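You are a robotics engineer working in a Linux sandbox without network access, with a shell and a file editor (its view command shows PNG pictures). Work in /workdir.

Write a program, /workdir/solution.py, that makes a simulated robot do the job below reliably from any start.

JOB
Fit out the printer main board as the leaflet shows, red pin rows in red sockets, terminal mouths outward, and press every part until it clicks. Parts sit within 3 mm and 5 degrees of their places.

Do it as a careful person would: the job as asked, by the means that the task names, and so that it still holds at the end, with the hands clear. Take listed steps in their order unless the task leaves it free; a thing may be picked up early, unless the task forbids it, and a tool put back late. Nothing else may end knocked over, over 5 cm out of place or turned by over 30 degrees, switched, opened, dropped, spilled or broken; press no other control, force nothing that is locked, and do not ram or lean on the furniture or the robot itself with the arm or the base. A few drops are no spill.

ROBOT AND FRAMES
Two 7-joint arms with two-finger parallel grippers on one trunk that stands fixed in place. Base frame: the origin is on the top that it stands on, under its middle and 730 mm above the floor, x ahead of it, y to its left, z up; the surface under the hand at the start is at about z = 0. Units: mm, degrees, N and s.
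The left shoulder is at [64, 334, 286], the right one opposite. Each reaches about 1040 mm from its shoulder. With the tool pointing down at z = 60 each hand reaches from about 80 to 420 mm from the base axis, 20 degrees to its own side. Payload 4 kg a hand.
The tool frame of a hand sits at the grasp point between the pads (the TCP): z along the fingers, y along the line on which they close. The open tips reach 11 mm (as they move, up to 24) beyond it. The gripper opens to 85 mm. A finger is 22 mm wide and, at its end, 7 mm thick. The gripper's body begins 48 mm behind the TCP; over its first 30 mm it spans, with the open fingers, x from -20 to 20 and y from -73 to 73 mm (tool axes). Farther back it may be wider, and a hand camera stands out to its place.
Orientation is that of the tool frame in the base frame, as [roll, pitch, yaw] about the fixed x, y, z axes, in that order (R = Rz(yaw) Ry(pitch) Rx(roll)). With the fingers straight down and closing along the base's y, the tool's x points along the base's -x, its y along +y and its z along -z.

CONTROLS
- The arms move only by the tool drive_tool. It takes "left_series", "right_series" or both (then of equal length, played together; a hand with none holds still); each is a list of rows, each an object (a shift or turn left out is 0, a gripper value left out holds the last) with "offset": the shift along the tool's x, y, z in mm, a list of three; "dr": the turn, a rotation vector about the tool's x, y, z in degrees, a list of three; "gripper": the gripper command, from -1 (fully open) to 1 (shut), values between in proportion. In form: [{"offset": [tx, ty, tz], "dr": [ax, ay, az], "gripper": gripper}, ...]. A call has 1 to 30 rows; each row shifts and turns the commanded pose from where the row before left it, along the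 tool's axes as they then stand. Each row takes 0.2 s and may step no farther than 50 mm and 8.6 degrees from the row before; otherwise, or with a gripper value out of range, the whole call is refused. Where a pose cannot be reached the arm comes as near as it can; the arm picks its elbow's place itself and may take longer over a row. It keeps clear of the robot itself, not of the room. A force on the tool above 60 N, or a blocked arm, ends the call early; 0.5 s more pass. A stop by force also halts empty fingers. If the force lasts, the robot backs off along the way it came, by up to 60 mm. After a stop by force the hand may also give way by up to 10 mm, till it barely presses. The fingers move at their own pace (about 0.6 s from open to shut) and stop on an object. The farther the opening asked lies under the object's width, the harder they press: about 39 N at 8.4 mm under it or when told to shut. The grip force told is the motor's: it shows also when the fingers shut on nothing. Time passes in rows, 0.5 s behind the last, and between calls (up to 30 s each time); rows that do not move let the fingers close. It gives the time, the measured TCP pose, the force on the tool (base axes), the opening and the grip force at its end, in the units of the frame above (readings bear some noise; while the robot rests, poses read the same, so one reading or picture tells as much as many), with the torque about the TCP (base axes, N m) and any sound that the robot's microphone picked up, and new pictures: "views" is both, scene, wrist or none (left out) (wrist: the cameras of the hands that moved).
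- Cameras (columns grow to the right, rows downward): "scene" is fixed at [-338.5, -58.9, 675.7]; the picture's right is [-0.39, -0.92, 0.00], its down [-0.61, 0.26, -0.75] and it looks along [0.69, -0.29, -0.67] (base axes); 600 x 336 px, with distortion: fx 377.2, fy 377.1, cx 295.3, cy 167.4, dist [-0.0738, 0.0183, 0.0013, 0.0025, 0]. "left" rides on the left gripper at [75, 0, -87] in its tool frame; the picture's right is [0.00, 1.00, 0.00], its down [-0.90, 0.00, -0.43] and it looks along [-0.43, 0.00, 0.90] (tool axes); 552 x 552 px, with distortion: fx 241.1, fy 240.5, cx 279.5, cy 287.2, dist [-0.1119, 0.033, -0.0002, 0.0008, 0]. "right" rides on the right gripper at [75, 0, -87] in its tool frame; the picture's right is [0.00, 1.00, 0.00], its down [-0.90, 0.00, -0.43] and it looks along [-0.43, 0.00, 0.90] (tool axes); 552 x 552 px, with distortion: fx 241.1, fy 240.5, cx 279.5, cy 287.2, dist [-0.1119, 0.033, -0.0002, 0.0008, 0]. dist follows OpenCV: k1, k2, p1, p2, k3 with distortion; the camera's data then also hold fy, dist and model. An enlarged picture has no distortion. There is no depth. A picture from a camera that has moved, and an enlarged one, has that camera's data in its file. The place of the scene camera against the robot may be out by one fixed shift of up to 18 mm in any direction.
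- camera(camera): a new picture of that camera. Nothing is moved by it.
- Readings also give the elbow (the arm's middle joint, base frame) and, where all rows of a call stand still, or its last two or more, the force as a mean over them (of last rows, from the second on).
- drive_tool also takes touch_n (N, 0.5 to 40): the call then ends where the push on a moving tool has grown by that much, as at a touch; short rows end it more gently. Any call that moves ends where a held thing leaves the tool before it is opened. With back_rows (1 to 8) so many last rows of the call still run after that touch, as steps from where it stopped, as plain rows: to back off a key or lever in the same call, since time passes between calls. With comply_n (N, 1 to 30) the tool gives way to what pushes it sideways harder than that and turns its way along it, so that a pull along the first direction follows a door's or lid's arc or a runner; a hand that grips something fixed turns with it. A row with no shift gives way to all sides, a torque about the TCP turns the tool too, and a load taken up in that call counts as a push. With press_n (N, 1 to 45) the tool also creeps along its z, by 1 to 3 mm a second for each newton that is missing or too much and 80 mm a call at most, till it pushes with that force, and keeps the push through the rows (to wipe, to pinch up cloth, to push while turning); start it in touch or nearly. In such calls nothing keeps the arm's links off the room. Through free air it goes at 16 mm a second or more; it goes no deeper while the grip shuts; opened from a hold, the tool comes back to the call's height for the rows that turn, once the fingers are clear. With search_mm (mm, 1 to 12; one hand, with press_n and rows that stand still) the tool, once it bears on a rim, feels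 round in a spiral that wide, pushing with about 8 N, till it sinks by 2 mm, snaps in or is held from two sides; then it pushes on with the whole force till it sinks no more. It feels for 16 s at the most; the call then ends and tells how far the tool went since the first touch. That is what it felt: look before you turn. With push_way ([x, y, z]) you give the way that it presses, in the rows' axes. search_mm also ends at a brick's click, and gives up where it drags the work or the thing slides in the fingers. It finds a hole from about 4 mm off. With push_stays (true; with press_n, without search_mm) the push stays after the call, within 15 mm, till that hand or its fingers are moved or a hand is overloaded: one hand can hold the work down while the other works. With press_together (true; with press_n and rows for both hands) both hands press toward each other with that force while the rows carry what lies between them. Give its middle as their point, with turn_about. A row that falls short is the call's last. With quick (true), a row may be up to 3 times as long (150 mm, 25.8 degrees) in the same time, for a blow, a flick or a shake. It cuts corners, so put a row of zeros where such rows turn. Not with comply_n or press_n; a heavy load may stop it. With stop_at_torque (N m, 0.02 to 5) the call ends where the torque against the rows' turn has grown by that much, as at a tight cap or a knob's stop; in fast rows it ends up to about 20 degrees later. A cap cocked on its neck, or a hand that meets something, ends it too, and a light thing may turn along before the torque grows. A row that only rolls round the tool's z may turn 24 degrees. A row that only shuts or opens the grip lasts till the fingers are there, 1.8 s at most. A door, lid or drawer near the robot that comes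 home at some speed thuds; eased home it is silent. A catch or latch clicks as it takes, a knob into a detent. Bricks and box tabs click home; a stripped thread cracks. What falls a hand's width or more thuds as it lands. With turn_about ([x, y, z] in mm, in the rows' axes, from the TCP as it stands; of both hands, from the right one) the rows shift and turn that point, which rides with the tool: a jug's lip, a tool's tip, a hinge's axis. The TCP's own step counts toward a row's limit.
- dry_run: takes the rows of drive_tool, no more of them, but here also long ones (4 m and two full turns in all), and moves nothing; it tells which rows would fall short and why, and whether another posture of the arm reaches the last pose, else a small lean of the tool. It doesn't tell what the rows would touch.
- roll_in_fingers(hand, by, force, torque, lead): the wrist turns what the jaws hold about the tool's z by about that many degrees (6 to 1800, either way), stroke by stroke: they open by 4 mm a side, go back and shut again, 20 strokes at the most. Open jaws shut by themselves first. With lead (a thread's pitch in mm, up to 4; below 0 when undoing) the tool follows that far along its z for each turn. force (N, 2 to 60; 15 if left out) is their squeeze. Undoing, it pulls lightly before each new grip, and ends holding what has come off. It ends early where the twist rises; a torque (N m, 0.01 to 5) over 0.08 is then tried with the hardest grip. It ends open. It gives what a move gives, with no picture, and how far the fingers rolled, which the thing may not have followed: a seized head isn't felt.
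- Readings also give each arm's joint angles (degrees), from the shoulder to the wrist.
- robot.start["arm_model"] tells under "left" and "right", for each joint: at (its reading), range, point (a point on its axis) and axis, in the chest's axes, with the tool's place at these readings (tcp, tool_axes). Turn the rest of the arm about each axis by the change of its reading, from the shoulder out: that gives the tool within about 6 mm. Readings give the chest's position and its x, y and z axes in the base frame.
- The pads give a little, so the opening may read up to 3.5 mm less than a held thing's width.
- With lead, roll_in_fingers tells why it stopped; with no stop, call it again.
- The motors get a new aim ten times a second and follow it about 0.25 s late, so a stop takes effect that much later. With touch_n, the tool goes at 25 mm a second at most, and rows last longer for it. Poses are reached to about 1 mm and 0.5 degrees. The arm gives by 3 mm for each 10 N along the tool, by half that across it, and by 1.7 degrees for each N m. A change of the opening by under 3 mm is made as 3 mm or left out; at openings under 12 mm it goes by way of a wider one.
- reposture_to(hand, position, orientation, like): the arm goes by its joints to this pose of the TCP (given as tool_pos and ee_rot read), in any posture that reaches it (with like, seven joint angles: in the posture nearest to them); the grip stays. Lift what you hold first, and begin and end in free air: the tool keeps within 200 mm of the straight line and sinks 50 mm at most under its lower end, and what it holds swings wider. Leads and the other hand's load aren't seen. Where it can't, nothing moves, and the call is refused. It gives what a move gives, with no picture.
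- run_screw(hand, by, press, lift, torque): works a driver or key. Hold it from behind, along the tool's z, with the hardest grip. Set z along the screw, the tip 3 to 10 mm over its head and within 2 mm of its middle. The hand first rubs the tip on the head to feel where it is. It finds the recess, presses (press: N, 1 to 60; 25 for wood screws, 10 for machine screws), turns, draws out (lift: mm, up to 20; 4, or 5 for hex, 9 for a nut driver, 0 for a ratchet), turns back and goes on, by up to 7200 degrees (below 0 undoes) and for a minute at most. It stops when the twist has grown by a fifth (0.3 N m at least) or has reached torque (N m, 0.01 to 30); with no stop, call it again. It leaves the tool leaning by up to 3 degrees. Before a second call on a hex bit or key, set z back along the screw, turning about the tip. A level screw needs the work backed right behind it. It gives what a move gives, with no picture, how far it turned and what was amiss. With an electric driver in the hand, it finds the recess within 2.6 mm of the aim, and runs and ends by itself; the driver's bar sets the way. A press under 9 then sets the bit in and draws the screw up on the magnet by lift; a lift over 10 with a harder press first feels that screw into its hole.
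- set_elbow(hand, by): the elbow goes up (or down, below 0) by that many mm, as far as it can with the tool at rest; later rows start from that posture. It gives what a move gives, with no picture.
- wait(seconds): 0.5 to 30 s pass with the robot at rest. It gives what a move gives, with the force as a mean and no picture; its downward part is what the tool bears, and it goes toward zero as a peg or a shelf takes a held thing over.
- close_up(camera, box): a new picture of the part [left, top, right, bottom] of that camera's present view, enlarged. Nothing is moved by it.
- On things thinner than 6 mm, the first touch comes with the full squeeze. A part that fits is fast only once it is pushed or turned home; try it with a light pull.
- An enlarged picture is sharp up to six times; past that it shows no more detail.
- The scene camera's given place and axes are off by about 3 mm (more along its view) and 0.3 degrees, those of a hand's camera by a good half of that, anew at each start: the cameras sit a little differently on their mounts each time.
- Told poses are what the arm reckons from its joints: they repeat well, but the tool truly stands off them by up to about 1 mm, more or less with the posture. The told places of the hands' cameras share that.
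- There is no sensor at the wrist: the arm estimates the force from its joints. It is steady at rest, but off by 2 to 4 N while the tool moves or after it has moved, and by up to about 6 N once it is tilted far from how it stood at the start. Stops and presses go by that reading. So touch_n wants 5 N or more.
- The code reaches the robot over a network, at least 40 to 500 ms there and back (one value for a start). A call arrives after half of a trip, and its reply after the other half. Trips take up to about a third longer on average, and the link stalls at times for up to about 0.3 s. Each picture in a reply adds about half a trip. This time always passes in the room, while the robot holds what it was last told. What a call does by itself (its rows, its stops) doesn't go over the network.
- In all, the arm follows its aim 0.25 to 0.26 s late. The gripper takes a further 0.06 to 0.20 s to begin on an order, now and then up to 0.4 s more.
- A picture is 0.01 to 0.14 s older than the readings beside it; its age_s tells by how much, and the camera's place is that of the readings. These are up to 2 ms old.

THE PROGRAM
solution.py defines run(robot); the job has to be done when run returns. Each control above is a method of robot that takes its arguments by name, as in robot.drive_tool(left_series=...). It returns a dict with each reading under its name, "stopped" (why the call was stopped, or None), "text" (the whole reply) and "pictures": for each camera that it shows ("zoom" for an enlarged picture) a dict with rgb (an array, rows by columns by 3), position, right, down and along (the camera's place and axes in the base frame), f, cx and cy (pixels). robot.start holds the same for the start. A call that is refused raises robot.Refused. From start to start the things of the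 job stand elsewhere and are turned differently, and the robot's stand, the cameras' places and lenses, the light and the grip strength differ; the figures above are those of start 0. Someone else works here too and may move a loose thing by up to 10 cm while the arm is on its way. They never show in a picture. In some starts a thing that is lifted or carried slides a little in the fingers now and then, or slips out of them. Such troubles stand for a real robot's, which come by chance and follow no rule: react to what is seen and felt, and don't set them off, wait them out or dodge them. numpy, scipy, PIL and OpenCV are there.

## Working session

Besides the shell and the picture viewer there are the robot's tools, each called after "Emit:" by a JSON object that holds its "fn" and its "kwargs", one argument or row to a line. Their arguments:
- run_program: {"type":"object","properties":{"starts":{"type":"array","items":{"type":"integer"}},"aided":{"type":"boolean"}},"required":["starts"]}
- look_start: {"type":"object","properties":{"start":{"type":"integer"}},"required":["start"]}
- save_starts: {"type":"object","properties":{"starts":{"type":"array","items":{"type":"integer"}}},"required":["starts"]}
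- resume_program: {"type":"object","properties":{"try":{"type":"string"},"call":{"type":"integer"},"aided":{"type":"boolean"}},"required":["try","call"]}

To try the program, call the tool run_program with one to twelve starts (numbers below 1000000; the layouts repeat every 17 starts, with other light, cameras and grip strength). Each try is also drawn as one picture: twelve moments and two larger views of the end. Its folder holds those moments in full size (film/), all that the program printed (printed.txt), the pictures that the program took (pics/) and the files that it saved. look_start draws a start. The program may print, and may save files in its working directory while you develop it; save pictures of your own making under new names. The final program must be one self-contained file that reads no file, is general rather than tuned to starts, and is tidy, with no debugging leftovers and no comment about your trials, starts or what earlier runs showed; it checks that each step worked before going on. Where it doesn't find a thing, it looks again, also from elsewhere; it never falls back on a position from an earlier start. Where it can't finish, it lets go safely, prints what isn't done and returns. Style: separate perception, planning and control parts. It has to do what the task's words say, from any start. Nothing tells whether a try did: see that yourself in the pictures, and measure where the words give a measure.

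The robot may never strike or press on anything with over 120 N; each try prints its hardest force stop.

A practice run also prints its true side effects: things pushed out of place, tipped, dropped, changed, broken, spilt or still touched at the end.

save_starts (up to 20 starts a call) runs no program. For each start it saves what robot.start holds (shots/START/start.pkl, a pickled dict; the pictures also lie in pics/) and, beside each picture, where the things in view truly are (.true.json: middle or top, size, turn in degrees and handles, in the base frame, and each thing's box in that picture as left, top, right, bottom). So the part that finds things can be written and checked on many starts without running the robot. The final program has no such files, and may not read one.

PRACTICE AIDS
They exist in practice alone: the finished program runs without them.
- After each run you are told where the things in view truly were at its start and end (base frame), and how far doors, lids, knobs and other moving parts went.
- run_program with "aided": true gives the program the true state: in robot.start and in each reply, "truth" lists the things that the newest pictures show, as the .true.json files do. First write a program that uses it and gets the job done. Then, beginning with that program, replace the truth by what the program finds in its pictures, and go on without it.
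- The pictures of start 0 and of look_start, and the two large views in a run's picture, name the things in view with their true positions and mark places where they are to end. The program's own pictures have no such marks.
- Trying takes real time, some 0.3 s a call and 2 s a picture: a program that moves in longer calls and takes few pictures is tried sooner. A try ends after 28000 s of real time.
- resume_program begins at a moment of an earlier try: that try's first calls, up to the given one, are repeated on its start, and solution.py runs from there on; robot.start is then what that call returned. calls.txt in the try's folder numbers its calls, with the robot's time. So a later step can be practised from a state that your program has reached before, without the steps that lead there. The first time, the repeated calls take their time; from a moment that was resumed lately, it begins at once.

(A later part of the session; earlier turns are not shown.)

```bash
cd /workdir; cat src/25_fit.py; cat src/30_world.py
```

```text
# ======================================================================
# Perception: the pose of a known shape
# ======================================================================

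WORTH = {BLACK: (1, 1.2), GREY: (0.1, 0.6), WHITE: (0.2, 1)}     # of a pixel that has, or lacks, such a common colour


def nudged(T, step, about):
    """The pose T, shifted by step[:3] and turned by the rotation vector step[3:] about a point."""
    R = Rotation.from_rotvec(step[3:]).as_matrix()
    return frame(R, step[:3] + about - R @ about) @ T


class Evidence:
    """For each pixel of a view near a place, how much it speaks for each colour of a shape."""

    def __init__(self, view, shape, place, others=Boxes()):
        self.view, self.shape = view, shape
        self.scale = float(view.scale(place))
        self.grain = max(1.0, self.scale * shape.radius / 50)
        self.corner = view.project(place) - 100 * self.grain
        grid = (self.corner + np.stack(np.meshgrid(np.arange(201), np.arange(201)), -1) * self.grain).astype(np.float32)
        rgb = cv2.remap(cv2.GaussianBlur(view.smooth, (0, 0), self.grain / 3), grid, None, cv2.INTER_LINEAR)
        hidden = view.covered(view.fingers + others)
        known = cv2.remap((~hidden).astype(np.uint8), grid, None, cv2.INTER_NEAREST) > 0
        known[[0, -1]] = known[:, [0, -1]] = False
        self.weights = np.zeros((WHITE + 1, 201, 201), np.float32)
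        self.likeness = np.zeros((WHITE + 1, 201, 201), np.float32)
        for colour in set(shape.colours):
            like = likeness(rgb, colour)
            for_it, against = WORTH.get(colour, (2, 2))
            self.likeness[colour] = np.where(known, like, np.nan)
            self.weights[colour] = known * (like * for_it - (1 - like) * against)

    def blurred(self, millimetres):
        sigma = millimetres * self.scale / self.grain
        return np.array([cv2.GaussianBlur(w, (0, 0), sigma) if w.any() else w for w in self.weights])

    def patch(self, colour, place, radius):
        """The pixel in the middle of a colour's patch of about a radius near a place, and the patch's area."""
        like, cells = np.nan_to_num(self.likeness[colour]), np.stack(np.meshgrid(np.arange(201), np.arange(201)), -1)
        middle, cell = (self.view.project(place) - self.corner) / self.grain, self.grain / self.scale
        for _ in range(8):
            mass = like * (np.linalg.norm(cells - middle, axis=2) * cell < radius) + 1e-9
            middle = np.tensordot(mass, cells, 2) / mass.sum()
        return self.corner + middle * self.grain, mass.sum() * cell ** 2

    def showing(self, rotations, places):
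        """How large each point of the shape's skin shows, for many rotations and places."""
        _, areas, _, shows = self.shape.skin
        toward = (unit(self.view.eye - places)[..., None, :] @ rotations)[:, 0].astype(np.float32)
        return np.maximum(toward @ areas.T.astype(np.float32), 0) * shows[np.argmax(toward @ DIRECTIONS.T, axis=1)]

    def scores(self, weights, rotations, places):
        """How well the shape explains the view, for many rotations and places of its middle."""
        points, _, colours, _ = self.shape.skin
        view, seen = self.view, self.showing(rotations, places)
        R = (view.pose[:3, :3].T @ rotations).astype(np.float32)
        middle = view.local(places).astype(np.float32)
        p = R @ (points - self.shape.middle).T.astype(np.float32) + middle[..., None]
        scale = np.float32(view.f) / np.maximum(p[:, 2], 10)
        u, v = (np.clip((p[:, i] * scale + np.float32(view.centre[i] - self.corner[i])) / np.float32(self.grain) + 0.5,
                        0, 200).astype(np.int32) for i in (0, 1))
        return np.sum(weights.ravel()[(colours * 201 + v) * 201 + u] * seen * scale ** 2, axis=1) / self.scale ** 2

    def verdict(self, T, blockers):
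        """The exact score of one pose, and the share of its visible surface that has the right colour."""
        cells = np.stack(np.meshgrid(np.arange(201), np.arange(201)), -1).reshape(-1, 2)
        pixels = self.corner + cells * self.grain
        near = np.linalg.norm(pixels - self.view.project(apply(T, self.shape.middle)), axis=1)
        some = near < self.shape.radius * self.scale * 1.1
        cells, rays = cells[some], self.view.rays(pixels[some])
        ranges, colours = self.shape.first_hits(apply(inverse(T), self.view.eye), rays @ T[:3, :3])
        hit = colours != OPEN
        if len(blockers):
            hit[hit] = blockers.entries(self.view.eye, rays[hit]).min(axis=1) > ranges[hit] - 0.8
        index = colours[hit], cells[hit, 1], cells[hit, 0]
        like = self.likeness[index]
        like = like[np.isfinite(like)]
        return self.weights[index].sum() * (self.grain / self.scale) ** 2, like.mean() if len(like) > 30 else np.nan


def centred_on(colour, shape, evidence, rotations, place):
    """For each rotation, where the shape's middle is if its colour makes the patch that is seen near a place."""
    points, _, colours, _ = shape.skin
    own = points[colours == colour] - shape.middle
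    radius = 1.1 * np.linalg.norm(own - own.mean(axis=0), axis=1).max()
    A, b = np.eye(3) * 0.01, np.tile(place * 0.01, (len(rotations), 1))
    for e in evidence:
        pixel, area = e.patch(colour, place, radius)
        if area > 6:
            seen = e.showing(rotations, place)[:, colours == colour] + 1e-6
            offsets = (rotations @ (seen @ own / seen.sum(axis=1, keepdims=True))[..., None])[..., 0]
            across = np.eye(3) - np.outer(*[e.view.rays(pixel)] * 2)
            A, b = A + across, b + (e.view.eye - offsets) @ across
    return b @ np.linalg.inv(A)


def scored(evidence, weights, R, p):
    """How well a shape explains all views, for many rotations and places of its middle."""
    return np.concatenate([sum(e.scores(w, R[i:i + 600], p[i:i + 600]) for e, w in zip(evidence, weights))
                           for i in range(0, len(R), 600)])


def distinct(kind, R, p, score, count, degrees):
    """The best of some rotations and places that differ from each other."""
    kept, left = [], np.argsort(-score)
    while len(kept) < count and len(left):
        kept.append(left[0])
        nearness = np.einsum("nij,kij->nk", R[left], R[left[0]] @ np.array(kind.alike)).max(axis=1)
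        apart = np.linalg.norm(p[left] - p[left[0]], axis=1) > kind.shape.radius / 3
        left = left[(nearness < 1 + 2 * np.cos(np.radians(degrees))) | apart]
    return R[kept], p[kept], score[kept]


def placed(kind, evidence, rotations, place):
    """Some rotations, each with the places of the middle that the kind's colours suggest, and their scores."""
    R = np.tile(rotations, (len(kind.marks), 1, 1))
    p = np.concatenate([centred_on(colour, kind.shape, evidence, rotations, place) for colour in kind.marks])
    return R, p, scored(evidence, [e.blurred(kind.shape.radius / 10) for e in evidence], R, p)


def resting_poses(kind, evidence, place):
    """The few poses of a thing that lies on one of its sides which explain the views' colours best."""
    rotations = np.concatenate([UPRIGHT @ aligning(rest, Z) for rest in (*kind.rests, *kind.unsteady)])
    R, p, _ = distinct(kind, *placed(kind, evidence, rotations, place), 10, 25)
    return [frame(r, middle - r @ kind.shape.middle) for r, middle in zip(R, p)]


def rough_poses(kind, evidence, place):
    """The few poses of a thing that lies in any way which explain the views' colours best."""
    random, shape = np.random.default_rng(2), kind.shape
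    size, slack = shape.radius, 0.9 + shape.radius / 22
    R, p, score = placed(kind, evidence, kind.ways, place)
    for count, apart, blur, rounds in ((48, 17, size / 14, ((slack, 7), (slack / 2, 7), (slack / 3, 5))),
                                       (14, 20, size / 30, ((0.8, 5), (0.5, 4), (0.4, 3), (0.3, 2), (0.2, 1.5)))):
        R, p, score = distinct(kind, R, p, score, count, apart)
        weights, tries, rows = [e.blurred(blur) for e in evidence], 40, np.arange(len(R))
        for step, degrees in rounds:
            shifts = random.normal(0, step, (len(R), tries, 3))
            spins = random.normal(0, np.radians(degrees), (len(R), tries, 3))
            shifts[:, 0] = spins[:, 0] = 0

            def varied(shifts, spins):
                turned = Rotation.from_rotvec(spins.reshape(-1, 3)).as_matrix().reshape(len(R), -1, 3, 3) @ R[:, None]
                places = p[:, None] + shifts
                scores = scored(evidence, weights, turned.reshape(-1, 3, 3), places.reshape(-1, 3))
                return turned, places, scores.reshape(len(R), -1)

            order = np.argsort(-varied(shifts, spins)[2], axis=1)
            picks = [[a[rows[:, None], order[:, :n]].mean(axis=1) for n in (1, 3, 8)] for a in (shifts, spins)]
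            turned, places, scores = varied(*(np.stack(pick, axis=1) for pick in picks))
            best = scores.argmax(axis=1)
            R, p, score = turned[rows, best], places[rows, best], scores[rows, best]
    R, p, score = distinct(kind, R, p, score, 5, 15)
    return [frame(r, middle - r @ shape.middle) for r, middle in zip(R, p)]


class Outline:
    """The edges of a shape that should show in a view, and where they are found."""

    def __init__(self, shape, T, view, reach, blockers):
        eye = apply(inverse(T), view.eye)
        points = apply(T, shape.edge_points)
        pixels = view.project(points)
        along = (view.project(points + 0.1 * shape.edge_ways @ T[:3, :3].T) - pixels) * 10
        sight = shape.edge_probes - eye
        distance = np.linalg.norm(sight, axis=1)
        i = np.nonzero(view.inside(pixels, 6) & (np.linalg.norm(along, axis=1) > 0.25 * view.scale(points)))[0]
        i = i[shape.first_hits(eye, unit(sight[i]))[0] > distance[i]]
        if len(blockers):
            i = i[blockers.entries(view.eye, unit(points[i] - view.eye)).min(axis=1) > distance[i] - 0.8]
        self.expected, self.view = len(i), view
        self.points, self.weights = np.zeros((0, 3)), np.zeros(0)
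        if not len(i):
            return
        pixels, along = pixels[i], unit(along[i])
        across = along[:, ::-1] * (1, -1)
        sides = [shape.first_hits(eye, view.rays(pixels + way * across) @ T[:3, :3])[1] for way in (-1.5, 1.5)]
        weights = np.where(sides[0] == sides[1], 0.3, 1.0)
        weights *= np.where((sides[0] == GOLD) | (sides[1] == GOLD), 0.2 if reach < 1 else 0.01, 1)
        offsets, quality = self.search(view.smooth, pixels, along, across, sides, weights,
                                       max(reach * float(np.median(view.scale(points[i]))), 1.5))
        self.expected = weights.sum()
        found = quality > 0
        self.points, self.across = shape.edge_points[i[found]], across[found]
        self.pixels, self.weights = (pixels + offsets[:, None] * across)[found], (weights * quality)[found]

    @staticmethod
    def search(picture, pixels, along, across, sides, weights, reach):
        """For each edge point, the offset of the step in colour that fits it best, and how well."""
        steps = np.arange(-np.ceil(reach) - 2.5, np.ceil(reach) + 2.6, 0.5)
        line = pixels[:, None] + steps[:, None] * across[:, None]
        profile = sum(cv2.remap(picture, (line + k * along[:, None]).astype(np.float32), None, cv2.INTER_LINEAR,
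                                borderMode=cv2.BORDER_REPLICATE) for k in (-1.5, 0, 1.5)) / 3
        root = np.sqrt(profile + 0.05)
        slope = np.linalg.norm(root[:, 4:] - root[:, :-4], axis=2)[:, 1:-1]
        middle = slope[:, 1:-1]
        quality = (middle >= slope[:, 2:]) * (middle > slope[:, :-2]) * ramp(middle, 0.055, 0.07)
        ends = profile[:, :-8], profile[:, 8:]
        for own, other, here, there in ((*sides, *ends), (*sides[::-1], *ends[::-1])):
            for colour in set(own) - {OPEN}:
                rows = own == colour
                doubt = 0.1 if colour in HUES and colour != GREEN else 0.4
                quality[rows] *= doubt + (1 - doubt) * likeness(here[rows], colour)
                rows &= (other != colour) & (colour in HUES)
                if rows.any():
                    quality[rows] *= 1 - 0.7 * likeness(there[rows], colour)
        worth, steps = quality * np.sqrt(middle), steps[4:-4]
        shifts = np.array(list(itertools.product(np.linspace(-reach, reach, 13), repeat=2)))
        near = np.max(worth[:, None] * np.exp(-((steps - steps[:, None]) / max(reach / 4, 0.7)) ** 2), axis=2)
        columns = np.clip(np.round((across @ shifts.T - steps[0]) * 2), 0, len(steps) - 1).astype(int)
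        votes = weights @ np.take_along_axis(near, columns, axis=1)
        common = across @ shifts[np.argmax(votes * np.exp(-np.sum(shifts ** 2, axis=1) / (3 * reach) ** 2))]
        best = np.argmax(worth * np.exp(-((steps - common[:, None]) / max(reach * 0.7, 1.5)) ** 2), axis=1)
        rows = np.arange(len(best))
        a, b, c = (slope[rows, best + k] for k in range(3))
        return steps[best] + np.clip(0.25 * (a - c) / np.minimum(a - 2 * b + c, -1e-9), -0.3, 0.3), quality[rows, best]

    def misfit(self, T):
        """The points at a pose, their misses in mm, and the ways in which these grow."""
        view, points = self.view, apply(T, self.points)
        local = view.local(points)
        misses = np.sum((view.project(points) - self.pixels) * self.across, axis=1) * local[:, 2] / view.f
        depthwise = -np.sum(self.across * local[:, :2], axis=1) / local[:, 2]
        return points, misses, np.column_stack([self.across, depthwise]) @ view.pose[:3, :3].T

    def equations(self, T, about, tolerance):
        """Normal equations for a small step of the pose about a point."""
        if len(self.points) < 4:
            return np.zeros((6, 6)), np.zeros(6)
        points, misses, ways = self.misfit(T)
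        blur = np.hypot(0.05, 0.4 / np.median(self.view.scale(points)))
        weights = self.weights / (1 + (misses / max(tolerance, blur)) ** 2) ** 2
        weights *= min(1.0, 20 / weights.sum()) / blur ** 2
        J = np.hstack([ways, np.cross(points - about, ways)])
        return J.T @ (J * weights[:, None]), -J.T @ (misses * weights)

    def support(self, T):
        """The share of the expected edges that is found in place."""
        if len(self.points) < 4:
            return 0.0
        points, misses, _ = self.misfit(T)
        limit = np.hypot(0.2, 1.2 / self.view.scale(points))
        return float(np.sum(self.weights / (1 + (misses / limit) ** 4)) / self.expected)


def weight_of(millimetres, degrees):
    """The 6 x 6 weight of a step of a pose that is known to so much along and about each axis."""
    return np.diag(np.concatenate([np.broadcast_to(millimetres, 3), np.radians(np.broadcast_to(degrees, 3))]) ** -2.0)


def step_between(Ta, Tb, point):
    """The step from one pose to another about a point that rides with them."""
    return np.concatenate([apply(Tb, point) - apply(Ta, point),
                           Rotation.from_matrix(Tb[:3, :3] @ Ta[:3, :3].T).as_rotvec()])


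def view_weight(view, place, radius, astray):
    """How far one view can be trusted at best: its place may be astray, and a thing's size tells little of its range."""
    spread = np.linalg.inv(weight_of(astray, np.hypot(0.12, 6 / radius)))
    spread[:3, :3] += np.outer(*[(place - view.eye) * 0.2 / radius] * 2)
    return np.linalg.inv(spread)


class Fit:
    """A pose fitted to the edges in some views, with its weight and the share of the edges that agree.

    Each view may see the thing a small step off the common pose. A prior is a pose with the weight of a step
    away from it.
    """

    def __init__(self, shape, T, views, reaches=(1.2, 0.7, 0.4), blockers=Boxes(), prior=None):
        about = apply(T, shape.middle)
        trusts = [view_weight(view, about, shape.radius, 0.2 if len(views) == 1 else 0.5) for view in views]
        asides, seeming = np.zeros((len(views), 6)), [T] * len(views)
        for reach in reaches:
            outlines = [Outline(shape, own, view, reach, view.fingers + blockers) for view, own in zip(views, seeming)]
            for tolerance in (reach, reach / 2, reach / 3):
                H, g = map(np.array, zip(*(outline.equations(own, about, tolerance) for outline, own in zip(outlines, seeming))))
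                g = g[..., None] + H @ asides[..., None]
                loose = np.linalg.inv(H + trusts)
                self.weight = A = np.sum(H - H @ loose @ H, axis=0)
                b = np.sum(g - H @ loose @ g, axis=0)[:, 0]
                if prior is not None:
                    A, b = A + prior[1], b + prior[1] @ step_between(T, prior[0], shape.middle)
                step = np.linalg.solve(A + weight_of(4 * reach, np.degrees(4 * reach / shape.radius)), b)
                T, asides = nudged(T, step, about), (loose @ (g - H @ step[:, None]))[..., 0]
                about = apply(T, shape.middle)
                seeming = [nudged(T, aside, about) for aside in asides]
        expected = [outline.expected for outline in outlines]
        found = [outline.support(own) for outline, own in zip(outlines, seeming)]
        self.pose, self.support = T, float(np.dot(found, expected) / max(sum(expected), 8))


def mount_error(shape, views, fits):
    """How a hand's camera sits off its told place, from the poses that one thing seems to have in its views."""
    seeming = [view.told @ inverse(view.pose) @ fit.pose for view, fit in zip(views, fits)]
    middle = apply(seeming[0], shape.middle)
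    A, b = np.zeros((12, 12)), np.zeros(12)
    A[:6, :6], A[6:, 6:] = weight_of(50, 20), weight_of(1.7, 0.2)
    for view, fit, T in zip(views, fits, seeming):
        R, weight = view.pose[:3, :3], fit.weight * ramp(fit.support, 0.25, 0.15)
        J = np.hstack([np.eye(6), -np.block([[R, np.cross(R.T, middle - view.eye).T], [np.zeros((3, 3)), R]])])
        A, b = A + J.T @ weight @ J, b + J.T @ weight @ step_between(seeming[0], T, shape.middle)
    return nudged(np.eye(4), np.linalg.solve(A, b)[6:], np.zeros(3))
# ======================================================================
# Perception: what is known of the bench
# ======================================================================

LOOSE_THINGS_TOP = 36.0


class Thing:
    """A thing of a known kind at a known pose."""

    def __init__(self, kind, pose):
        self.kind, self.pose = kind, pose
        self.seat = None            # the seat that it has been put into

    @property
    def middle(self):
        return apply(self.pose, self.kind.shape.middle)

    @property
    def solid(self):
        return self.kind.solid.at(self.pose)


class World:
    """The things found so far, and the room that is kept clear of for want of a closer look."""

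    def __init__(self):
        self.cell, self.bench = cell_boxes(), Boxes.spanning([(-2000, 2000, -2000, 2000, -50, 0)])
        self.unexplored = Boxes.spanning([(-900, 900, -900, 900, 0, 100), (220, 900, -900, 900, 0, SURVEY_HEIGHT - 50)])
        self.leaflet = Boxes()
        self.leeway = 0.0           # by which the margins of cell, leaflet and work board are cut, if there is no other way
        self.things = []

    def all(self, kind):
        return [thing for thing in self.things if thing.kind is kind]

    def the(self, kind):
        return next(iter(self.all(kind)), None)

    def loose(self, *kinds):
        """The parts that are still to be fitted, or those of some kinds."""
        return [thing for thing in self.things if thing.kind in (kinds or KIT) and not thing.seat]

    @contextlib.contextmanager
    def supposing(self, part, pose):
        """For planning ahead: as if a part lay elsewhere."""
        real, part.pose = part.pose, pose
        yield
        part.pose = real

    def standing_in(self, seat, highest):
        """A loose part that is at its place in a seat and no higher above it than given, with its pose on the carrier."""
        for part, place in itertools.product(self.loose(seat.kind), seat.poses):
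            aside, height = misplacement(seat.kind, inverse(self.the(seat.carrier).pose @ place) @ part.pose)
            if aside < 2.5 and -2.5 < height < highest:
                return part, place
        return None

    def note_home(self, seat, part, place):
        part.pose, part.seat = self.the(seat.carrier).pose @ place, seat

    def missing(self):
        return {kind for kind in KIT if len(self.all(kind)) < KIT.count(kind)}

    def put(self, thing, pose):
        """Note where a thing is; what is seated on it goes along."""
        for rider in self.things:
            if rider.seat and rider.seat.carrier is thing.kind:
                self.put(rider, pose @ inverse(thing.pose) @ rider.pose)
        thing.pose = pose
        if thing not in self.things:
            self.things.append(thing)

    def solids(self, *without):
        return sum((thing.solid for thing in self.things if thing not in without), Boxes())

    def lookalikes(self, colours):
        """The known things, but of the large ones, on which a part may have fallen, only the pieces of some colours."""
        large = [thing for thing in self.things if thing.kind in (BOARD, BRIDGE)]
        return sum((thing.kind.shape.boxes[np.isin(thing.kind.shape.colours, colours)].at(thing.pose) for thing in large),
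                   self.solids(self.the(WORK_BOARD), *large))

    def margin(self, thing):
        """What is added to a thing for all that is not known exactly; none can be spared between the two fuses."""
        if thing.seat and thing.kind is RED_FUSE and self.loose(YELLOW_FUSE):
            return -SIDE_GAP - 0.5, -1.0, -1.5
        return (1.5 - self.leeway, 1.5 - self.leeway, 0) if thing.kind is WORK_BOARD else 0.8

    def obstacles(self, *without):
        fixed = self.bench + (self.cell + self.leaflet).grown(-self.leeway)
        return sum((thing.solid.grown(self.margin(thing)) for thing in self.things if thing not in without), fixed)

    def level_under(self, points):
        """The height of the bench, or of the work board on it, under each point."""
        local = apply(inverse(self.the(WORK_BOARD).pose), points)
        return WORK_BOARD_SIZE[2] * np.all(np.abs(local[..., :2]) < np.array(WORK_BOARD_SIZE[:2]) / 2, axis=-1)

    def fallen(self, kind, T):
        """The pose in which a part comes to lie that is let go of at the pose T."""
        flat = laid_flat(kind, T)
        corners = kind.shape.boxes.at(flat).corners()
        return moved(flat, (self.level_under(corners.mean(axis=0)) - corners[:, 2].min()) * Z)

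    def settled(self, kind, T):
        """A seen pose, laid exactly on one of the kind's sides and on a level of the bench if it nearly is."""
        flat = laid_flat(kind, T)
        if np.radians(angle_between(flat, T)) * kind.shape.radius > 1.6:
            return T
        lowest = kind.shape.boxes.at(flat).corners()[:, 2].min()
        level = min((0, WORK_BOARD_SIZE[2]), key=lambda z: abs(z - lowest))
        return moved(flat, (level - lowest) * Z) if abs(level - lowest) < 3 else flat

    def settle(self):
        for part in self.loose():
            part.pose = self.settled(part.kind, part.pose)


def misplacement(kind, T):
    """For a part at the pose T in its seat's frame: how far its lower corners are beside their places, and above them."""
    corners = np.array(list(itertools.product((-1, 1), (-1, 1), [0]))) * kind.shape.high
    off = apply(T, corners) - corners
    return np.linalg.norm(off[:, :2], axis=1).max(), max(T[2, 3], off[:, 2].max() - 1)


def laid_flat(kind, T):
    """A pose, tipped about the thing's middle onto the nearest of its sides."""
    middle = apply(T, kind.shape.middle)
    sides = [*kind.rests, *(side for side in kind.unsteady if T[2, :3] @ side > 0.95)]
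    up = max((T[:3, :3] @ side for side in sides), key=lambda way: way[2])
    return shift(*middle) @ frame(aligning(up, Z)) @ shift(*-middle) @ T
```

```bash
cd /workdir; cat src/80_handler.py; cat src/90_job.py
```

```text
# ======================================================================
# Control: handling one part
# ======================================================================

PUSH_IN_GRIP, PUSH_WITH_TIPS = 48.0, 52.0
TIGHT_GAP = 1.3         # by which each pad backs off from a part in a tight seat
NUDGES = ((0, 0), (0, 0), (-0.9, 0), (0.9, 0), (0, -0.9), (0, 0.9))     # along the pads and across, for one try after another
# how far things are commonly off: in mm along three axes, and by how many degrees they are tipped and turned
ON_BENCH, IN_SEAT = (2, 2, 0.6, 1, 4), (0.3, 0.3, 5, 2, 1)
IN_FINGERS, PUSHED_IN_FINGERS = (0.6, 1.2, 0.5, 1, 1), (3, 0.7, 0.5, 1, 4)


class Handler:
    """Carries out transfers, and checks each of their steps."""

    def __init__(self, crew, scout):
        self.crew, self.scout, self.world, self.link = crew, scout, crew.world, crew.link

    def carry_out(self, transfer, regrip):
        """Carry out a transfer. If asked, a part that has slid in the fingers is left to be taken anew."""
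        arm, passed = transfer.arm, [transfer.pick.posture]
        self.come_to(transfer)
        if isinstance(transfer, (Sweep, Drag)):
            return self.slide_along(transfer)
        try:
            self.take(transfer)
            for q in transfer.way:
                arm.swing(q)
                passed.append(q)
            if transfer.seat:
                self.insert(transfer, regrip)
            else:
                self.set_down(transfer)
        except Setback as setback:
            arm.withdraw()
            if arm.held:
                self.put_back(transfer, passed)
            raise Setback(str(setback), *setback.astray, transfer.part)

    def sight(self, thing, T, view, axes, sway, steps=None):
        others = self.world.solids(thing, self.world.the(WORK_BOARD))
        others = others[others.distances(apply(T, thing.kind.shape.middle))[0] < thing.kind.shape.radius + 60]
        seen = track(thing.kind, T, view, axes, sway, others, steps)
        if seen.as_expected and votes_for_way_round(thing.kind, seen.pose, [view], others) < 0:
            raise Setback(f"the {thing.kind.name} faces the other way", thing)
        return seen

    def confirm(self, thing, view):
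        """Refresh the pose of a thing that lies still."""
        seen = self.sight(thing, thing.pose, view, np.eye(3), ON_BENCH)
        if not seen.as_expected or seen.support < 0.35 and thing in self.world.loose():
            raise Setback(f"the {thing.kind.name} is not where it was", thing)
        self.world.put(thing, seen.pose)

    def look_at(self, arm, thing):
        """Refresh a thing's pose by a picture from where an arm stands, or from elsewhere if it is hidden from there."""
        place, radius = thing.middle, thing.kind.shape.radius + 14
        hidden = is_hidden(thing, arm.pose, arm.opening, self.world.obstacles(thing))
        self.confirm(thing, self.crew.look(place, radius, 150, slant=15) if hidden else self.crew.picture(arm, place, radius))

    def measure_hold(self, arm, view, pushed=False):
        """Refresh the pose in which the fingers hold their part; tells whether it shows as it was taken.

        Down at a seat, after a push, the part is in deep shadow: there only a clear sight of it counts.
        """
        if not arm.has_hold:
            raise Setback(f"the {arm.held.kind.name} is no longer in the fingers")
        sway = PUSHED_IN_FINGERS if pushed else IN_FINGERS
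        seen = self.sight(arm.held, view.tool @ arm.grasp, view, view.tool[:3, [2, 0, 1]], sway)
        if not (seen.credible if pushed else seen.as_expected):
            return False
        arm.hold, arm.held.pose = inverse(view.tool) @ seen.pose, seen.pose
        step = step_between(arm.grasp, arm.hold, arm.held.kind.shape.middle)
        slid = np.linalg.norm(step[:3]) > 1.8 or angle_between(arm.grasp, arm.hold) > 5
        if slid:
            arm.grasp = arm.hold
        return not slid

    def has_room(self, transfer, tool):
        """Whether hand and arm fit in at the put, with the tool at another pose than planned."""
        arm = transfer.arm
        q, obstacles = arm.reach.follow(arm.posture, tool), self.crew.obstacles(arm, transfer.part)
        return (q is not None and arm.reach.slack(q[None], obstacles)[0] > -TRAVEL_MARGIN
                and transfer.grip.hand(False).at(tool).clearances(obstacles).min() > -1.2)

    def come_to(self, transfer):
        """Bring the hand above the part, opened just enough, and see that the part is still there."""
        arm, opening = transfer.arm, transfer.grip.opening
        if arm.opening > opening + 3:
            arm.set_opening(opening)
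        self.crew.travel(arm, transfer.pick.posture)
        if abs(arm.opening - opening) > 1:
            arm.set_opening(opening)
        self.look_at(arm, transfer.part)
        if np.abs(arm.posture - transfer.pick.posture).max() > np.radians(8):
            self.crew.travel(arm, transfer.pick.posture)

    def take(self, transfer):
        arm, part, grip = transfer.arm, transfer.part, transfer.grip
        tool = part.pose @ grip.tool
        arm.approach(transfer.pick, tool)
        if distance_between(arm.pose, tool) > 3:
            raise Setback(f"something is in the way to the {part.kind.name}", self.world.the(BOARD))
        arm.set_opening(0)
        if not arm.has_hold or arm.opening > grip.width + 2.5 or grip.square and arm.opening < grip.width - 4.5:
            arm.set_opening(grip.opening)
            raise Setback(f"the fingers did not close on the {part.kind.name}")
        arm.held, arm.grasp = part, grip.squeezed(inverse(arm.pose) @ part.pose, part.kind.shape.middle)
        arm.hold = arm.grasp
        self.draw_out(arm)
        if not arm.withdraw():
            raise Setback(f"the {part.kind.name} did not come up with the fingers")

    def draw_out(self, arm):
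        """Draw a part that was taken at the leaflet's foot away from there, as its pins may be caught under the sheet."""
        if arm.held.solid.clearances(self.world.leaflet).min() < 0:
            away = -self.world.leaflet.rotation[-1, :, 1]
            poses = (moved(arm.aim, length * away + 0.7 * Z) for length in (10, 7, 4))
            free = next((T for T in poses if arm.body().at(T).clearances(self.world.solids(arm.held)).min() > 1), None)
            if free is not None:
                arm.slide(free, 2, touch_n=GUARD)

    def let_go(self, arm):
        """Open the fingers, wide of all of the part if there is room for that, and take them up."""
        part, arm.held = arm.held, None
        part.pose = arm.pose @ arm.hold
        narrow = arm.opening + 2 * SIDE_GAP + 1
        wide = max(2 * np.abs(part.kind.solid.at(arm.hold).corners()[:, 1]).max() + 2 * SIDE_GAP, narrow)
        roomy = wide < narrow + 10 and finger_boxes(narrow, wide).at(arm.pose).clearances(self.world.obstacles(part)).min() > 0.5
        arm.set_opening(wide if roomy else narrow)
        arm.withdraw()

    def slip_out(self, arm, width, aside):
        """Let go of a part in a tight seat: the fingers barely open, and move aside from the neighbour before they rise."""
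        arm.held.pose, arm.held = arm.pose @ arm.hold, None
        arm.set_opening(width + 2 * TIGHT_GAP)
        arm.slide(moved(arm.aim, TIGHT_GAP / 2 * aside))
        arm.withdraw()
        arm.set_opening(width + 3 * SIDE_GAP)

    def lower(self, arm, stop, tool):
        """Bring the held part down toward a tool pose until it bears on something, and leave it there."""
        if arm.approach(stop, tool, 6):
            arm.slide(moved(arm.aim, -14 * Z), 1, touch_n=TOUCH)
        self.let_go(arm)

    def put_back(self, transfer, passed):
        """After a setback, take the part back the way it came, unless the fingers have lost it."""
        arm = transfer.arm
        arm.set_opening(0)
        if arm.has_hold:
            with contextlib.suppress(Setback):
                for q in reversed(passed):
                    if np.abs(q - arm.posture).max() > np.radians(3):
                        arm.swing(q)
                self.lower(arm, transfer.pick, transfer.pick.tool)
        if arm.held:
            self.leave(arm)

    def leave(self, arm):
        """Leave whatever the fingers hold on what lies below them."""
        arm.set_opening(0)
        if arm.has_hold:
            depth = arm.body().at(arm.aim).corners()[:, 2].min()
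            arm.stop = Stop(moved(arm.aim, -depth * Z), Z, depth, arm.posture, 0)
            arm.slide(moved(arm.aim, -(depth + 8) * Z), 3, touch_n=TOUCH)
        self.let_go(arm)

    def set_down(self, transfer):
        arm, part, tool = transfer.arm, transfer.part, transfer.put.tool
        if transfer.grip.square:
            part.pose = arm.pose @ arm.hold
            if not self.measure_hold(arm, self.crew.picture(arm, part.middle, part.kind.shape.radius + 12)):
                corrected = transfer.goal @ inverse(arm.hold)
                tool = corrected if self.has_room(transfer, corrected) else tool
        self.lower(arm, transfer.put, tool)
        part.pose = self.world.fallen(part.kind, part.pose)
        self.look_at(arm, part)

    def sweep(self, transfer, tool):
        """Push a part along from the side, and take the fingers off it again; tells whether they got down beside it."""
        arm, end = transfer.arm, transfer.put.tool
        if not arm.approach(transfer.pick, moved(tool, (end - tool)[2, 3] * Z)):
            return False
        way, arm.stop = unit((end - arm.aim)[:3, 3]), transfer.put
        arm.slide(moved(end, SWEEP_GAP * way), 2.5, touch_n=GUARD)
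        arm.slide(moved(arm.aim, -SWEEP_GAP * way))
        return True

    def drag(self, transfer, tool):
        """Draw a part along under the finger tips; tells whether they got down onto it."""
        arm, end = transfer.arm, transfer.put.tool
        if not (arm.approach(transfer.pick, tool, 6) and arm.slide(moved(tool, -6 * Z), 1, touch_n=TOUCH)):
            return False
        arm.stop = transfer.put
        arm.slide(moved(end, (arm.aim - end)[2, 3] * Z), 2.5, press_n=TOUCH + 1, push_way=(-end[2, :3]).tolist())
        return True

    def slide_along(self, transfer):
        """Sweep or drag a part, and see that it has come along."""
        arm, part, before = transfer.arm, transfer.part, transfer.part.pose
        if (self.sweep if isinstance(transfer, Sweep) else self.drag)(transfer, part.pose @ transfer.grip.tool):
            part.pose = transfer.goal
        arm.withdraw()
        self.look_at(arm, part)
        if distance_between(before, part.pose) < 2 and angle_between(before, part.pose) < 8:
            raise Setback(f"the {part.kind.name} did not come along with the finger tips")

    def picture_at_seat(self, arm, place, part, carrier):
        return self.crew.picture(arm, place, max(part.kind.shape.radius + 20, min(carrier.kind.shape.radius, 55)))

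    def picture_of_both(self, transfer, place):
        """One picture of the held part and of a place on its carrier."""
        arm, part, carrier = transfer.arm, transfer.part, transfer.carrier
        part.pose = arm.pose @ arm.hold
        return self.picture_at_seat(arm, (part.middle + apply(carrier.pose, place[:3, 3])) / 2, part, carrier)

    def line_up(self, transfer, place, regrip):
        """The tool pose that has the held part at a place on its carrier."""
        view = self.picture_of_both(transfer, place)
        self.confirm(transfer.carrier, view)
        if not self.measure_hold(transfer.arm, view) and regrip:
            raise Setback(f"the {transfer.part.kind.name} does not show in the fingers as it was taken")
        tool = transfer.carrier.pose @ place @ inverse(transfer.arm.hold)
        if not self.has_room(transfer, tool):
            raise Setback(f"there is no room to put the {transfer.part.kind.name} in as it is held")
        return tool

    def height(self, transfer, place):
        """How far the held part is above a place on its carrier, as the arm reckons."""
        return (inverse(transfer.carrier.pose @ place) @ transfer.arm.pose @ transfer.arm.hold)[2, 3]

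    def back_off(self, transfer, place):
        """Take the held part up from its seat's mouth. If it is caught there and lifts its carrier, put both down and let go."""
        arm, low = transfer.arm, transfer.arm.aim
        arm.withdraw()
        try:
            self.confirm(transfer.carrier, self.picture_of_both(transfer, place))
        except Setback:
            self.lower(arm, transfer.put, low)
            raise

    def check_entry(self, transfer, place):
        """A part that has given way to a push without a snap may as well have missed its seat, or slid in the fingers."""
        part, view = transfer.part, self.picture_of_both(transfer, place)
        with contextlib.suppress(Setback):
            self.confirm(transfer.carrier, view)
        self.measure_hold(transfer.arm, view, pushed=True)
        aside, height = misplacement(part.kind, inverse(transfer.carrier.pose @ place) @ part.pose)
        if aside > 2.5 or height > transfer.seat.depth - 1:
            self.back_off(transfer, place)
            raise Setback(f"the {part.kind.name} has missed its seat")

    def enter(self, transfer, place, regrip):
        """Bring the held part down until it has gone some way into its seat."""
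        arm, seat, way, snaps = transfer.arm, transfer.seat, transfer.put.way, self.link.snaps
        across = transfer.grip.hold[1, :3]
        for tries, nudge in enumerate(NUDGES):
            tool = self.line_up(transfer, place @ shift(*np.dot(nudge, (np.cross(Z, across), across))), regrip)
            if arm.approach(transfer.put, tool, seat.depth + 12):
                arm.slide(moved(tool, -7 * way), 1, touch_n=TOUCH)
            touched = self.height(transfer, place)
            if touched < 0.62 * seat.depth:
                return
            if touched < seat.depth + 2.5:
                arm.push(-way, min(seat.entry + 3 * tries, PUSH_IN_GRIP), 3)
            if self.link.snaps > snaps:
                return
            if self.height(transfer, place) < min(touched, seat.depth) - 1.5:
                return self.check_entry(transfer, place)
            self.back_off(transfer, place)
        raise Setback(f"the {seat.kind.name} does not go into its seat")

    def insert(self, transfer, regrip):
        """Put the held part into its seat, push it home if the grip can do that, and see that it is all the way in."""
        arm, carrier = transfer.arm, transfer.carrier
        place, snaps = inverse(carrier.pose) @ transfer.goal, self.link.snaps
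        self.enter(transfer, place, regrip)
        for _ in range(2):
            if self.link.snaps == snaps:
                arm.push(-transfer.put.way, PUSH_IN_GRIP, max(self.height(transfer, place), 0) + 3)
            if self.link.snaps == snaps:
                self.check_entry(transfer, place)
        if transfer.seat.tight:
            self.slip_out(arm, transfer.grip.width, carrier.pose[:3, 0])
        else:
            self.let_go(arm)
        self.drive_home(transfer.seat, transfer.part, place, snaps, arm)

    def drive_home(self, seat, part, place, snaps, arm=None):
        """See that a part which stands in its seat has snapped home, or else press it with the finger tips.

        An arm that has just let go of it can see it from where it is.
        """
        carrier, points = self.world.the(seat.carrier), part.kind.press_points * 2
        arm = arm or self.press(seat, part, points[0], seat.depth)
        for point in (*points, None):
            height = self.inspect(arm, part, carrier, place)
            if abs(height) < (3 if self.link.snaps > snaps else 1 if point is None else 0):
                return self.world.note_home(seat, part, place)
            if point is None or not -3 < height < seat.depth - 1:
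                raise Setback(f"the {part.kind.name} is not home in its seat", part)
            arm = self.press(seat, part, point, height)

    def inspect(self, arm, part, carrier, place):
        """How far above home a part is that stands free in its seat."""
        view = self.picture_at_seat(arm, apply(carrier.pose @ place, part.kind.shape.middle), part, carrier)
        try:
            self.confirm(carrier, view)
        except Setback:
            self.scout.find_board()
            view = self.crew.look(apply(carrier.pose @ place, part.kind.shape.middle), part.kind.shape.radius + 40, 170, slant=15)
            self.confirm(carrier, view)
        home = carrier.pose @ place
        seen = self.sight(part, home, view, home[:3, :3], IN_SEAT, [height * Z for height in (0, 2.5, 5)])
        if not seen.as_expected:
            raise Setback(f"the {part.kind.name} did not stay in its seat", part)
        part.pose = seen.pose
        return misplacement(part.kind, inverse(home) @ part.pose)[1]

    def press(self, seat, part, point, height):
        """Press a part home with the tips of the shut fingers; gives the arm that did."""
        found = Planner(self.crew, seat).press_stop(part, point)
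        if not found:
            raise Setback(f"there is no room to press the {part.kind.name}")
        arm, stop = found
        arm.set_opening(0)
        self.crew.travel(arm, stop.posture)
        if arm.approach(stop, stop.tool, 6):
            arm.slide(moved(stop.tool, -8 * stop.way), 1, touch_n=TOUCH)
            arm.push(-stop.way, PUSH_WITH_TIPS, max(height, 0) + 5)
        arm.withdraw()
        arm.set_opening(40)
        return arm


# ======================================================================
# Control: the job
# ======================================================================

MOST_TRANSFERS, MOST_SETBACKS = 40, 20       # for one seat
LEEWAYS = 0.0, 1.5, 3.0


class Fitter:
    """Goes through the leaflet's steps, and makes up for setbacks."""

    def __init__(self, robot):
        self.world = World()
        self.crew = Crew(robot, self.world)
        self.scout = Scout(self.crew)
        self.handler = Handler(self.crew, self.scout)

    def is_filled(self, seat):
        return any(thing.seat is seat for thing in self.world.things)

    def plan(self, seat, failures):
        """The next transfer toward filling a seat, with the widest margins that allow one; narrower ones if sliding keeps failing."""
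        self.world.settle()
        vain_slides = sum(isinstance(failure, (Sweep, Drag)) for failure in failures)
        for leeway in LEEWAYS[min(vain_slides // 4, len(LEEWAYS) - 1):]:
            self.world.leeway = leeway
            transfer = Planner(self.crew, seat, failures).next_transfer()
            if transfer:
                return transfer
        raise Setback(f"there is no way to take the {seat.kind.name}", *self.world.loose(seat.kind))

    def fill(self, seat):
        """Bring a part into a seat, by as many transfers as that takes."""
        failures, setbacks, presses, snaps = [], 0, 0, self.crew.link.snaps
        for _ in range(MOST_TRANSFERS):
            transfer = None
            try:
                if not (self.scout.provide(seat.kind) or self.scout.provide(seat.kind)):
                    print(f"No {seat.kind.name} shows.")
                    return
                home, begun = (self.world.standing_in(seat, highest) for highest in (2.5, seat.depth - 1))
                if home and self.crew.link.snaps > snaps:
                    self.world.note_home(seat, *home)
                elif begun and presses < 2:
                    presses += 1
                    self.handler.drive_home(seat, *begun, snaps)
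                else:
                    transfer = self.plan(seat, failures)
                    self.handler.carry_out(transfer, regrip=setbacks < 3)
            except Setback as setback:
                print(f"Setback: {setback}.")
                self.scout.note_astray(setback.astray)
                failures, setbacks = failures + [transfer] * bool(transfer), setbacks + 1
            if self.is_filled(seat) or setbacks == MOST_SETBACKS:
                return

    def survey(self):
        for arm in self.crew.arms.values():
            self.crew.rise(arm)
        for aside in ((0, 0), (-20, 20), (-30, -10)):
            try:
                self.scout.begin(aside)
                return True
            except Setback as setback:
                print(f"Setback: {setback}.")
        return False

    def fit_out(self):
        """Fill the seats in the leaflet's order, as far as that can be done."""
        for seat in STEPS if self.survey() else ():
            self.fill(seat)
            if not self.is_filled(seat):
                return

    def finish(self):
        """Let go of anything that is still held, take the hands away and say what isn't done."""
        for arm in self.crew.arms.values():
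            with contextlib.suppress(Setback):
                if arm.held:
                    self.handler.leave(arm)
                self.crew.park(arm)
        left_out = [seat.kind.name for seat in STEPS if not self.is_filled(seat)]
        print(f"Not fitted: {', '.join(left_out)}." if left_out else "All parts are fitted.")


def run(robot):
    fitter = Fitter(robot)
    try:
        fitter.fit_out()
    except Exception as error:
        print(f"Stopped early: {error!r}.")
    fitter.finish()
```

```bash
cd /workdir; cat src/20_view.py; cat runs/048_start3073/printed.txt; ls runs/048_start3073 | head -20; ls runs/048_start3073/pics | tail -60 | tr '\n' ' '; cat runs/048_start3073/pics/811_zoom.json; ls dev | tr '\n' ' '
```

```text
# ======================================================================
# Perception: pictures and colours
# ======================================================================

# colour: hue, its spread, least saturation, least brightness
HUES = {RED: (0, 11, 0.32, 0.07), ORANGE: (23.5, 11.5, 0.28, 0.08), YELLOW: (50, 11, 0.36, 0.20),
        GOLD: (42, 14, 0.33, 0.08), LIME: (125, 16, 0.28, 0.07), GREEN: (137, 25, 0.17, 0.04),
        BLUE: (218, 15, 0.50, 0.08), NAVY: (225, 16, 0.31, 0.08)}


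def ramp(value, middle, width):
    return np.clip((value - middle) / width + 0.5, 0, 1)


class View:
    """A picture without distortion, with the pose of the camera that took it."""

    def __init__(self, picture):
        self.rgb, self.f, self.centre = picture["rgb"], float(picture["f"]), np.array([picture["cx"], picture["cy"]], float)
        axes = np.stack([picture["right"], picture["down"], picture["along"]], axis=1)
        self.pose = frame(Rotation.from_matrix(axes).as_matrix(), picture["position"])
        self.arms = Boxes()         # all of the robot that may show

    @property
    def eye(self):
        return self.pose[:3, 3]

    def local(self, points):
        return (np.asarray(points, float) - self.eye) @ self.pose[:3, :3]

    def project(self, points):
        p = self.local(points)
        return self.centre + self.f * p[..., :2] / np.maximum(p[..., 2:], 1e-3)

    def rays(self, pixels):
        xy = (np.asarray(pixels, float) - self.centre) / self.f
        return unit(np.concatenate([xy, np.ones(xy.shape[:-1] + (1,))], axis=-1) @ self.pose[:3, :3].T)

    def on_level(self, pixels, z):
        """Where the pixels' rays meet the level z."""
        rays = self.rays(pixels)
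        return self.eye + rays * ((z - self.eye[2]) / np.minimum(rays[..., 2:], -1e-3))

    def inside(self, pixels, border=0):
        rows, columns = self.rgb.shape[:2]
        u, v = pixels[..., 0], pixels[..., 1]
        return (u >= border) & (v >= border) & (u <= columns - 1 - border) & (v <= rows - 1 - border)

    def scale(self, point):
        """Pixels to the millimetre at a point."""
        return self.f / self.local(point)[..., 2]

    def covered(self, boxes):
        """Mask of the pixels that boxes in front of the camera cover."""
        rows, columns = self.rgb.shape[:2]
        pixels = np.stack(np.meshgrid(np.arange(1, columns, 3), np.arange(1, rows, 3)), axis=-1)
        rays = self.rays(pixels.reshape(-1, 2))
        mask = np.zeros(len(rays), bool)
        for i, (middle, half) in enumerate(zip(boxes.middle - self.eye, boxes.half)):
            toward = np.nonzero((rays @ middle) ** 2 >= middle @ middle - half @ half)[0]
            mask[toward] |= np.isfinite(boxes[[i]].entries(self.eye, rays[toward])[:, 0])
        return cv2.resize(mask.reshape(pixels.shape[:2]).astype(np.uint8), (columns, rows), interpolation=cv2.INTER_NEAREST) > 0

    def smooth(self):
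        """The picture with less grain, and with its light parts at a standard brightness."""
        picture = cv2.GaussianBlur(self.rgb.astype(np.float32) / 255, (0, 0), 0.7)
        return picture * np.float32(np.clip(0.75 / np.percentile(picture[::4, ::4].max(axis=2), 80), 0.85, 1.5))

    def sample(self, picture, points):
        """A picture's values where points in space show, and whether they show in it at all."""
        pixels = self.project(points)
        shown = self.inside(pixels) & (self.local(points)[..., 2] > 10)
        u, v = np.moveaxis(np.where(shown[..., None], pixels + 0.5, 0).astype(int), -1, 0)
        return picture[v, u], shown


class HandView(View):
    """A view from a hand's camera, whose told pose is corrected for how the camera sits on its mount."""

    def __init__(self, picture, mount_error, opening, hand=None):
        super().__init__(picture)
        self.hand, self.told, self.tool = hand, self.pose, self.pose @ inverse(CAMERA_MOUNT)
        self.arms = self.fingers = finger_boxes(opening).grown(0.4).at(self.tool)
        self.correct(mount_error)

    def correct(self, mount_error):
        self.pose = self.told @ mount_error


def undistorted(picture):
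    lens = np.array([[picture["f"], 0, picture["cx"]], [0, picture["f"], picture["cy"]], [0, 0, 1]], float)
    return {**picture, "rgb": cv2.undistort(picture["rgb"], lens, np.array(picture["dist"], float))}


def likeness(rgb, colour):
    """From 0 to 1, how much each pixel looks like a colour."""
    hsv = cv2.cvtColor(np.ascontiguousarray(rgb, np.float32).reshape(-1, 1, 3), cv2.COLOR_RGB2HSV)
    hue, saturation, value = np.moveaxis(hsv.reshape(np.shape(rgb)), -1, 0)
    if colour in HUES:
        middle, spread, pale, dark = HUES[colour]
        if colour in (ORANGE, YELLOW):
            hue = hue - 20 * (np.minimum(value, 0.82) - 0.65)       # these turn yellower in bright light
        off = np.abs((hue - middle + 180) % 360 - 180)
        return ramp(-off, -spread, 6) * ramp(saturation, pale, 0.16) * ramp(value, dark, dark)
    if colour == BLACK:
        return ramp(-value, -0.40, 0.16) * ramp(-saturation * value, -0.09, 0.06)
    return ramp(-saturation, -0.24, 0.12) * ramp(value, 0.3 if colour == GREY else 0.42, 0.2)


Setback: the stepper driver is not where it was.
Setback: the fan faces the other way.
Setback: there is no way to take the fan.
Setback: the fan is not where it was.
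Setback: there is no way to take the fan.
Setback: there is no way to take the fan.
Setback: there is no way to take the fan.
All parts are fitted.
calls.txt
film
film.png
pics
printed.txt
solution.py
851_zoom.json 851_zoom.png 856_zoom.json 856_zoom.png 858_zoom.json 858_zoom.png 859_scene.json 859_scene.png 861_zoom.json 861_zoom.png 863_zoom.json 863_zoom.png 866_zoom.json 866_zoom.png 867_scene.json 867_scene.png 868_scene.json 868_scene.png 870_zoom.json 870_zoom.png 871_scene.json 871_scene.png 873_zoom.json 873_zoom.png 876_zoom.json 876_zoom.png 877_scene.json 877_scene.png 878_scene.json 878_scene.png 880_zoom.json 880_zoom.png 881_scene.json 881_scene.png 883_zoom.json 883_zoom.png 886_zoom.json 886_zoom.png 887_scene.json 887_scene.png 888_scene.json 888_scene.png 890_zoom.json 890_zoom.png 891_scene.json 891_scene.png 893_zoom.json 893_zoom.png 895_zoom.json 895_zoom.png 897_zoom.json 897_zoom.png 898_scene.json 898_scene.png 902_zoom.json 902_zoom.png 910_zoom.json 910_zoom.png 919_zoom.json 919_zoom.png {"position": [307.9, -362.7, 190.9], "right": [-0.5822, 0.813, 0.0053], "down": [0.7655, 0.5504, -0.3334], "along": [-0.274, -0.1901, -0.9428], "f": 1099.8, "cx": 276.1, "cy": 14.7, "age_s": 0.102}__pycache__ a.txt b.txt b3_0.pkl b3_7.pkl board.pkl board2.pkl build.py cal.pkl cal_0.pkl cal_8.pkl cat0.py col.pkl collect.py dbg.py dim2.py dim_bridge.pkl dim_driver.pkl dim_fan.pkl dim_green.pkl dim_orange.pkl dim_radio.pkl dim_red.pkl dim_yellow.pkl dims.py e1.py e10.py e11.py e12.py e13.py e14.py e15.py e16.py e17.py e18.py e19.py e2.py e20.py e21.py e22.py e23.py e3.py e4.py e5.py e6.py e7.py e8.py e9.py ed.py explore.py fake.py go.py go0.sh hard.pkl kp.py lib.py loc_0.pkl loc_8.pkl log.py m_board.py m_board2.py m_board3.py m_parts.py m_parts2.py map_a.txt map_b.txt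 mk2.py mkworld.py mon.sh mon.txt mouth.pkl nk.py nofree.pkl o.png o1.png pl_32_383.pkl pl_32_453.pkl pl_49_395.pkl pl_a.txt poses.pkl probe1.py rep0.py seats.py see0.py sheet.py snaps.py solution_027.py solution_038.py solution_048.py src_bak1 src_bak10 src_bak11 src_bak12 src_bak13 src_bak14 src_bak15 src_bak2 src_bak3 src_bak4 src_bak5 src_bak6 src_bak7 src_bak8 src_bak9 st.py stub.py stub_nk.py sw.py sw2.py t1.py t10.py t100.py t101.py t102.py t11.py t12.py t13.py t14.py t15.py t16.py t17.py t18.py t19.py t2.py t20.py t21.py t22.py t23.py t24.py t25.py t26.py t27.py t28.py t29.py t3.py t30.py t31.py t32.py t33.py t34.py t35.py t36.py t37.py t38.py t39.py t4.py t40.py t41.py t42.py t43.py t44.py t45.py t46.py t47.py t48.py t49.py t5.py t50.py t51.log t51.py t6.py t60.py t61.py t62.py t63.py t64.py t65.py t66.py t67.py t68.py t69.py t7.py t70.py t71.py t72.py t73.py t74.py t75.py t76.py t77.py t8.py t80.py t81.py t82.py t83.py t9.py t90.py t91.py t92.py t93.py t94.py t95.py t96.py t97.py t98.py t99.py t_board.py t_col.py t_leads.py t_leaf.py t_park.py t_plan.py t_surv.py tf.py tk.py top.py tr.py ts.py tt.py twin.pkl util.py vw.py worlds 
```

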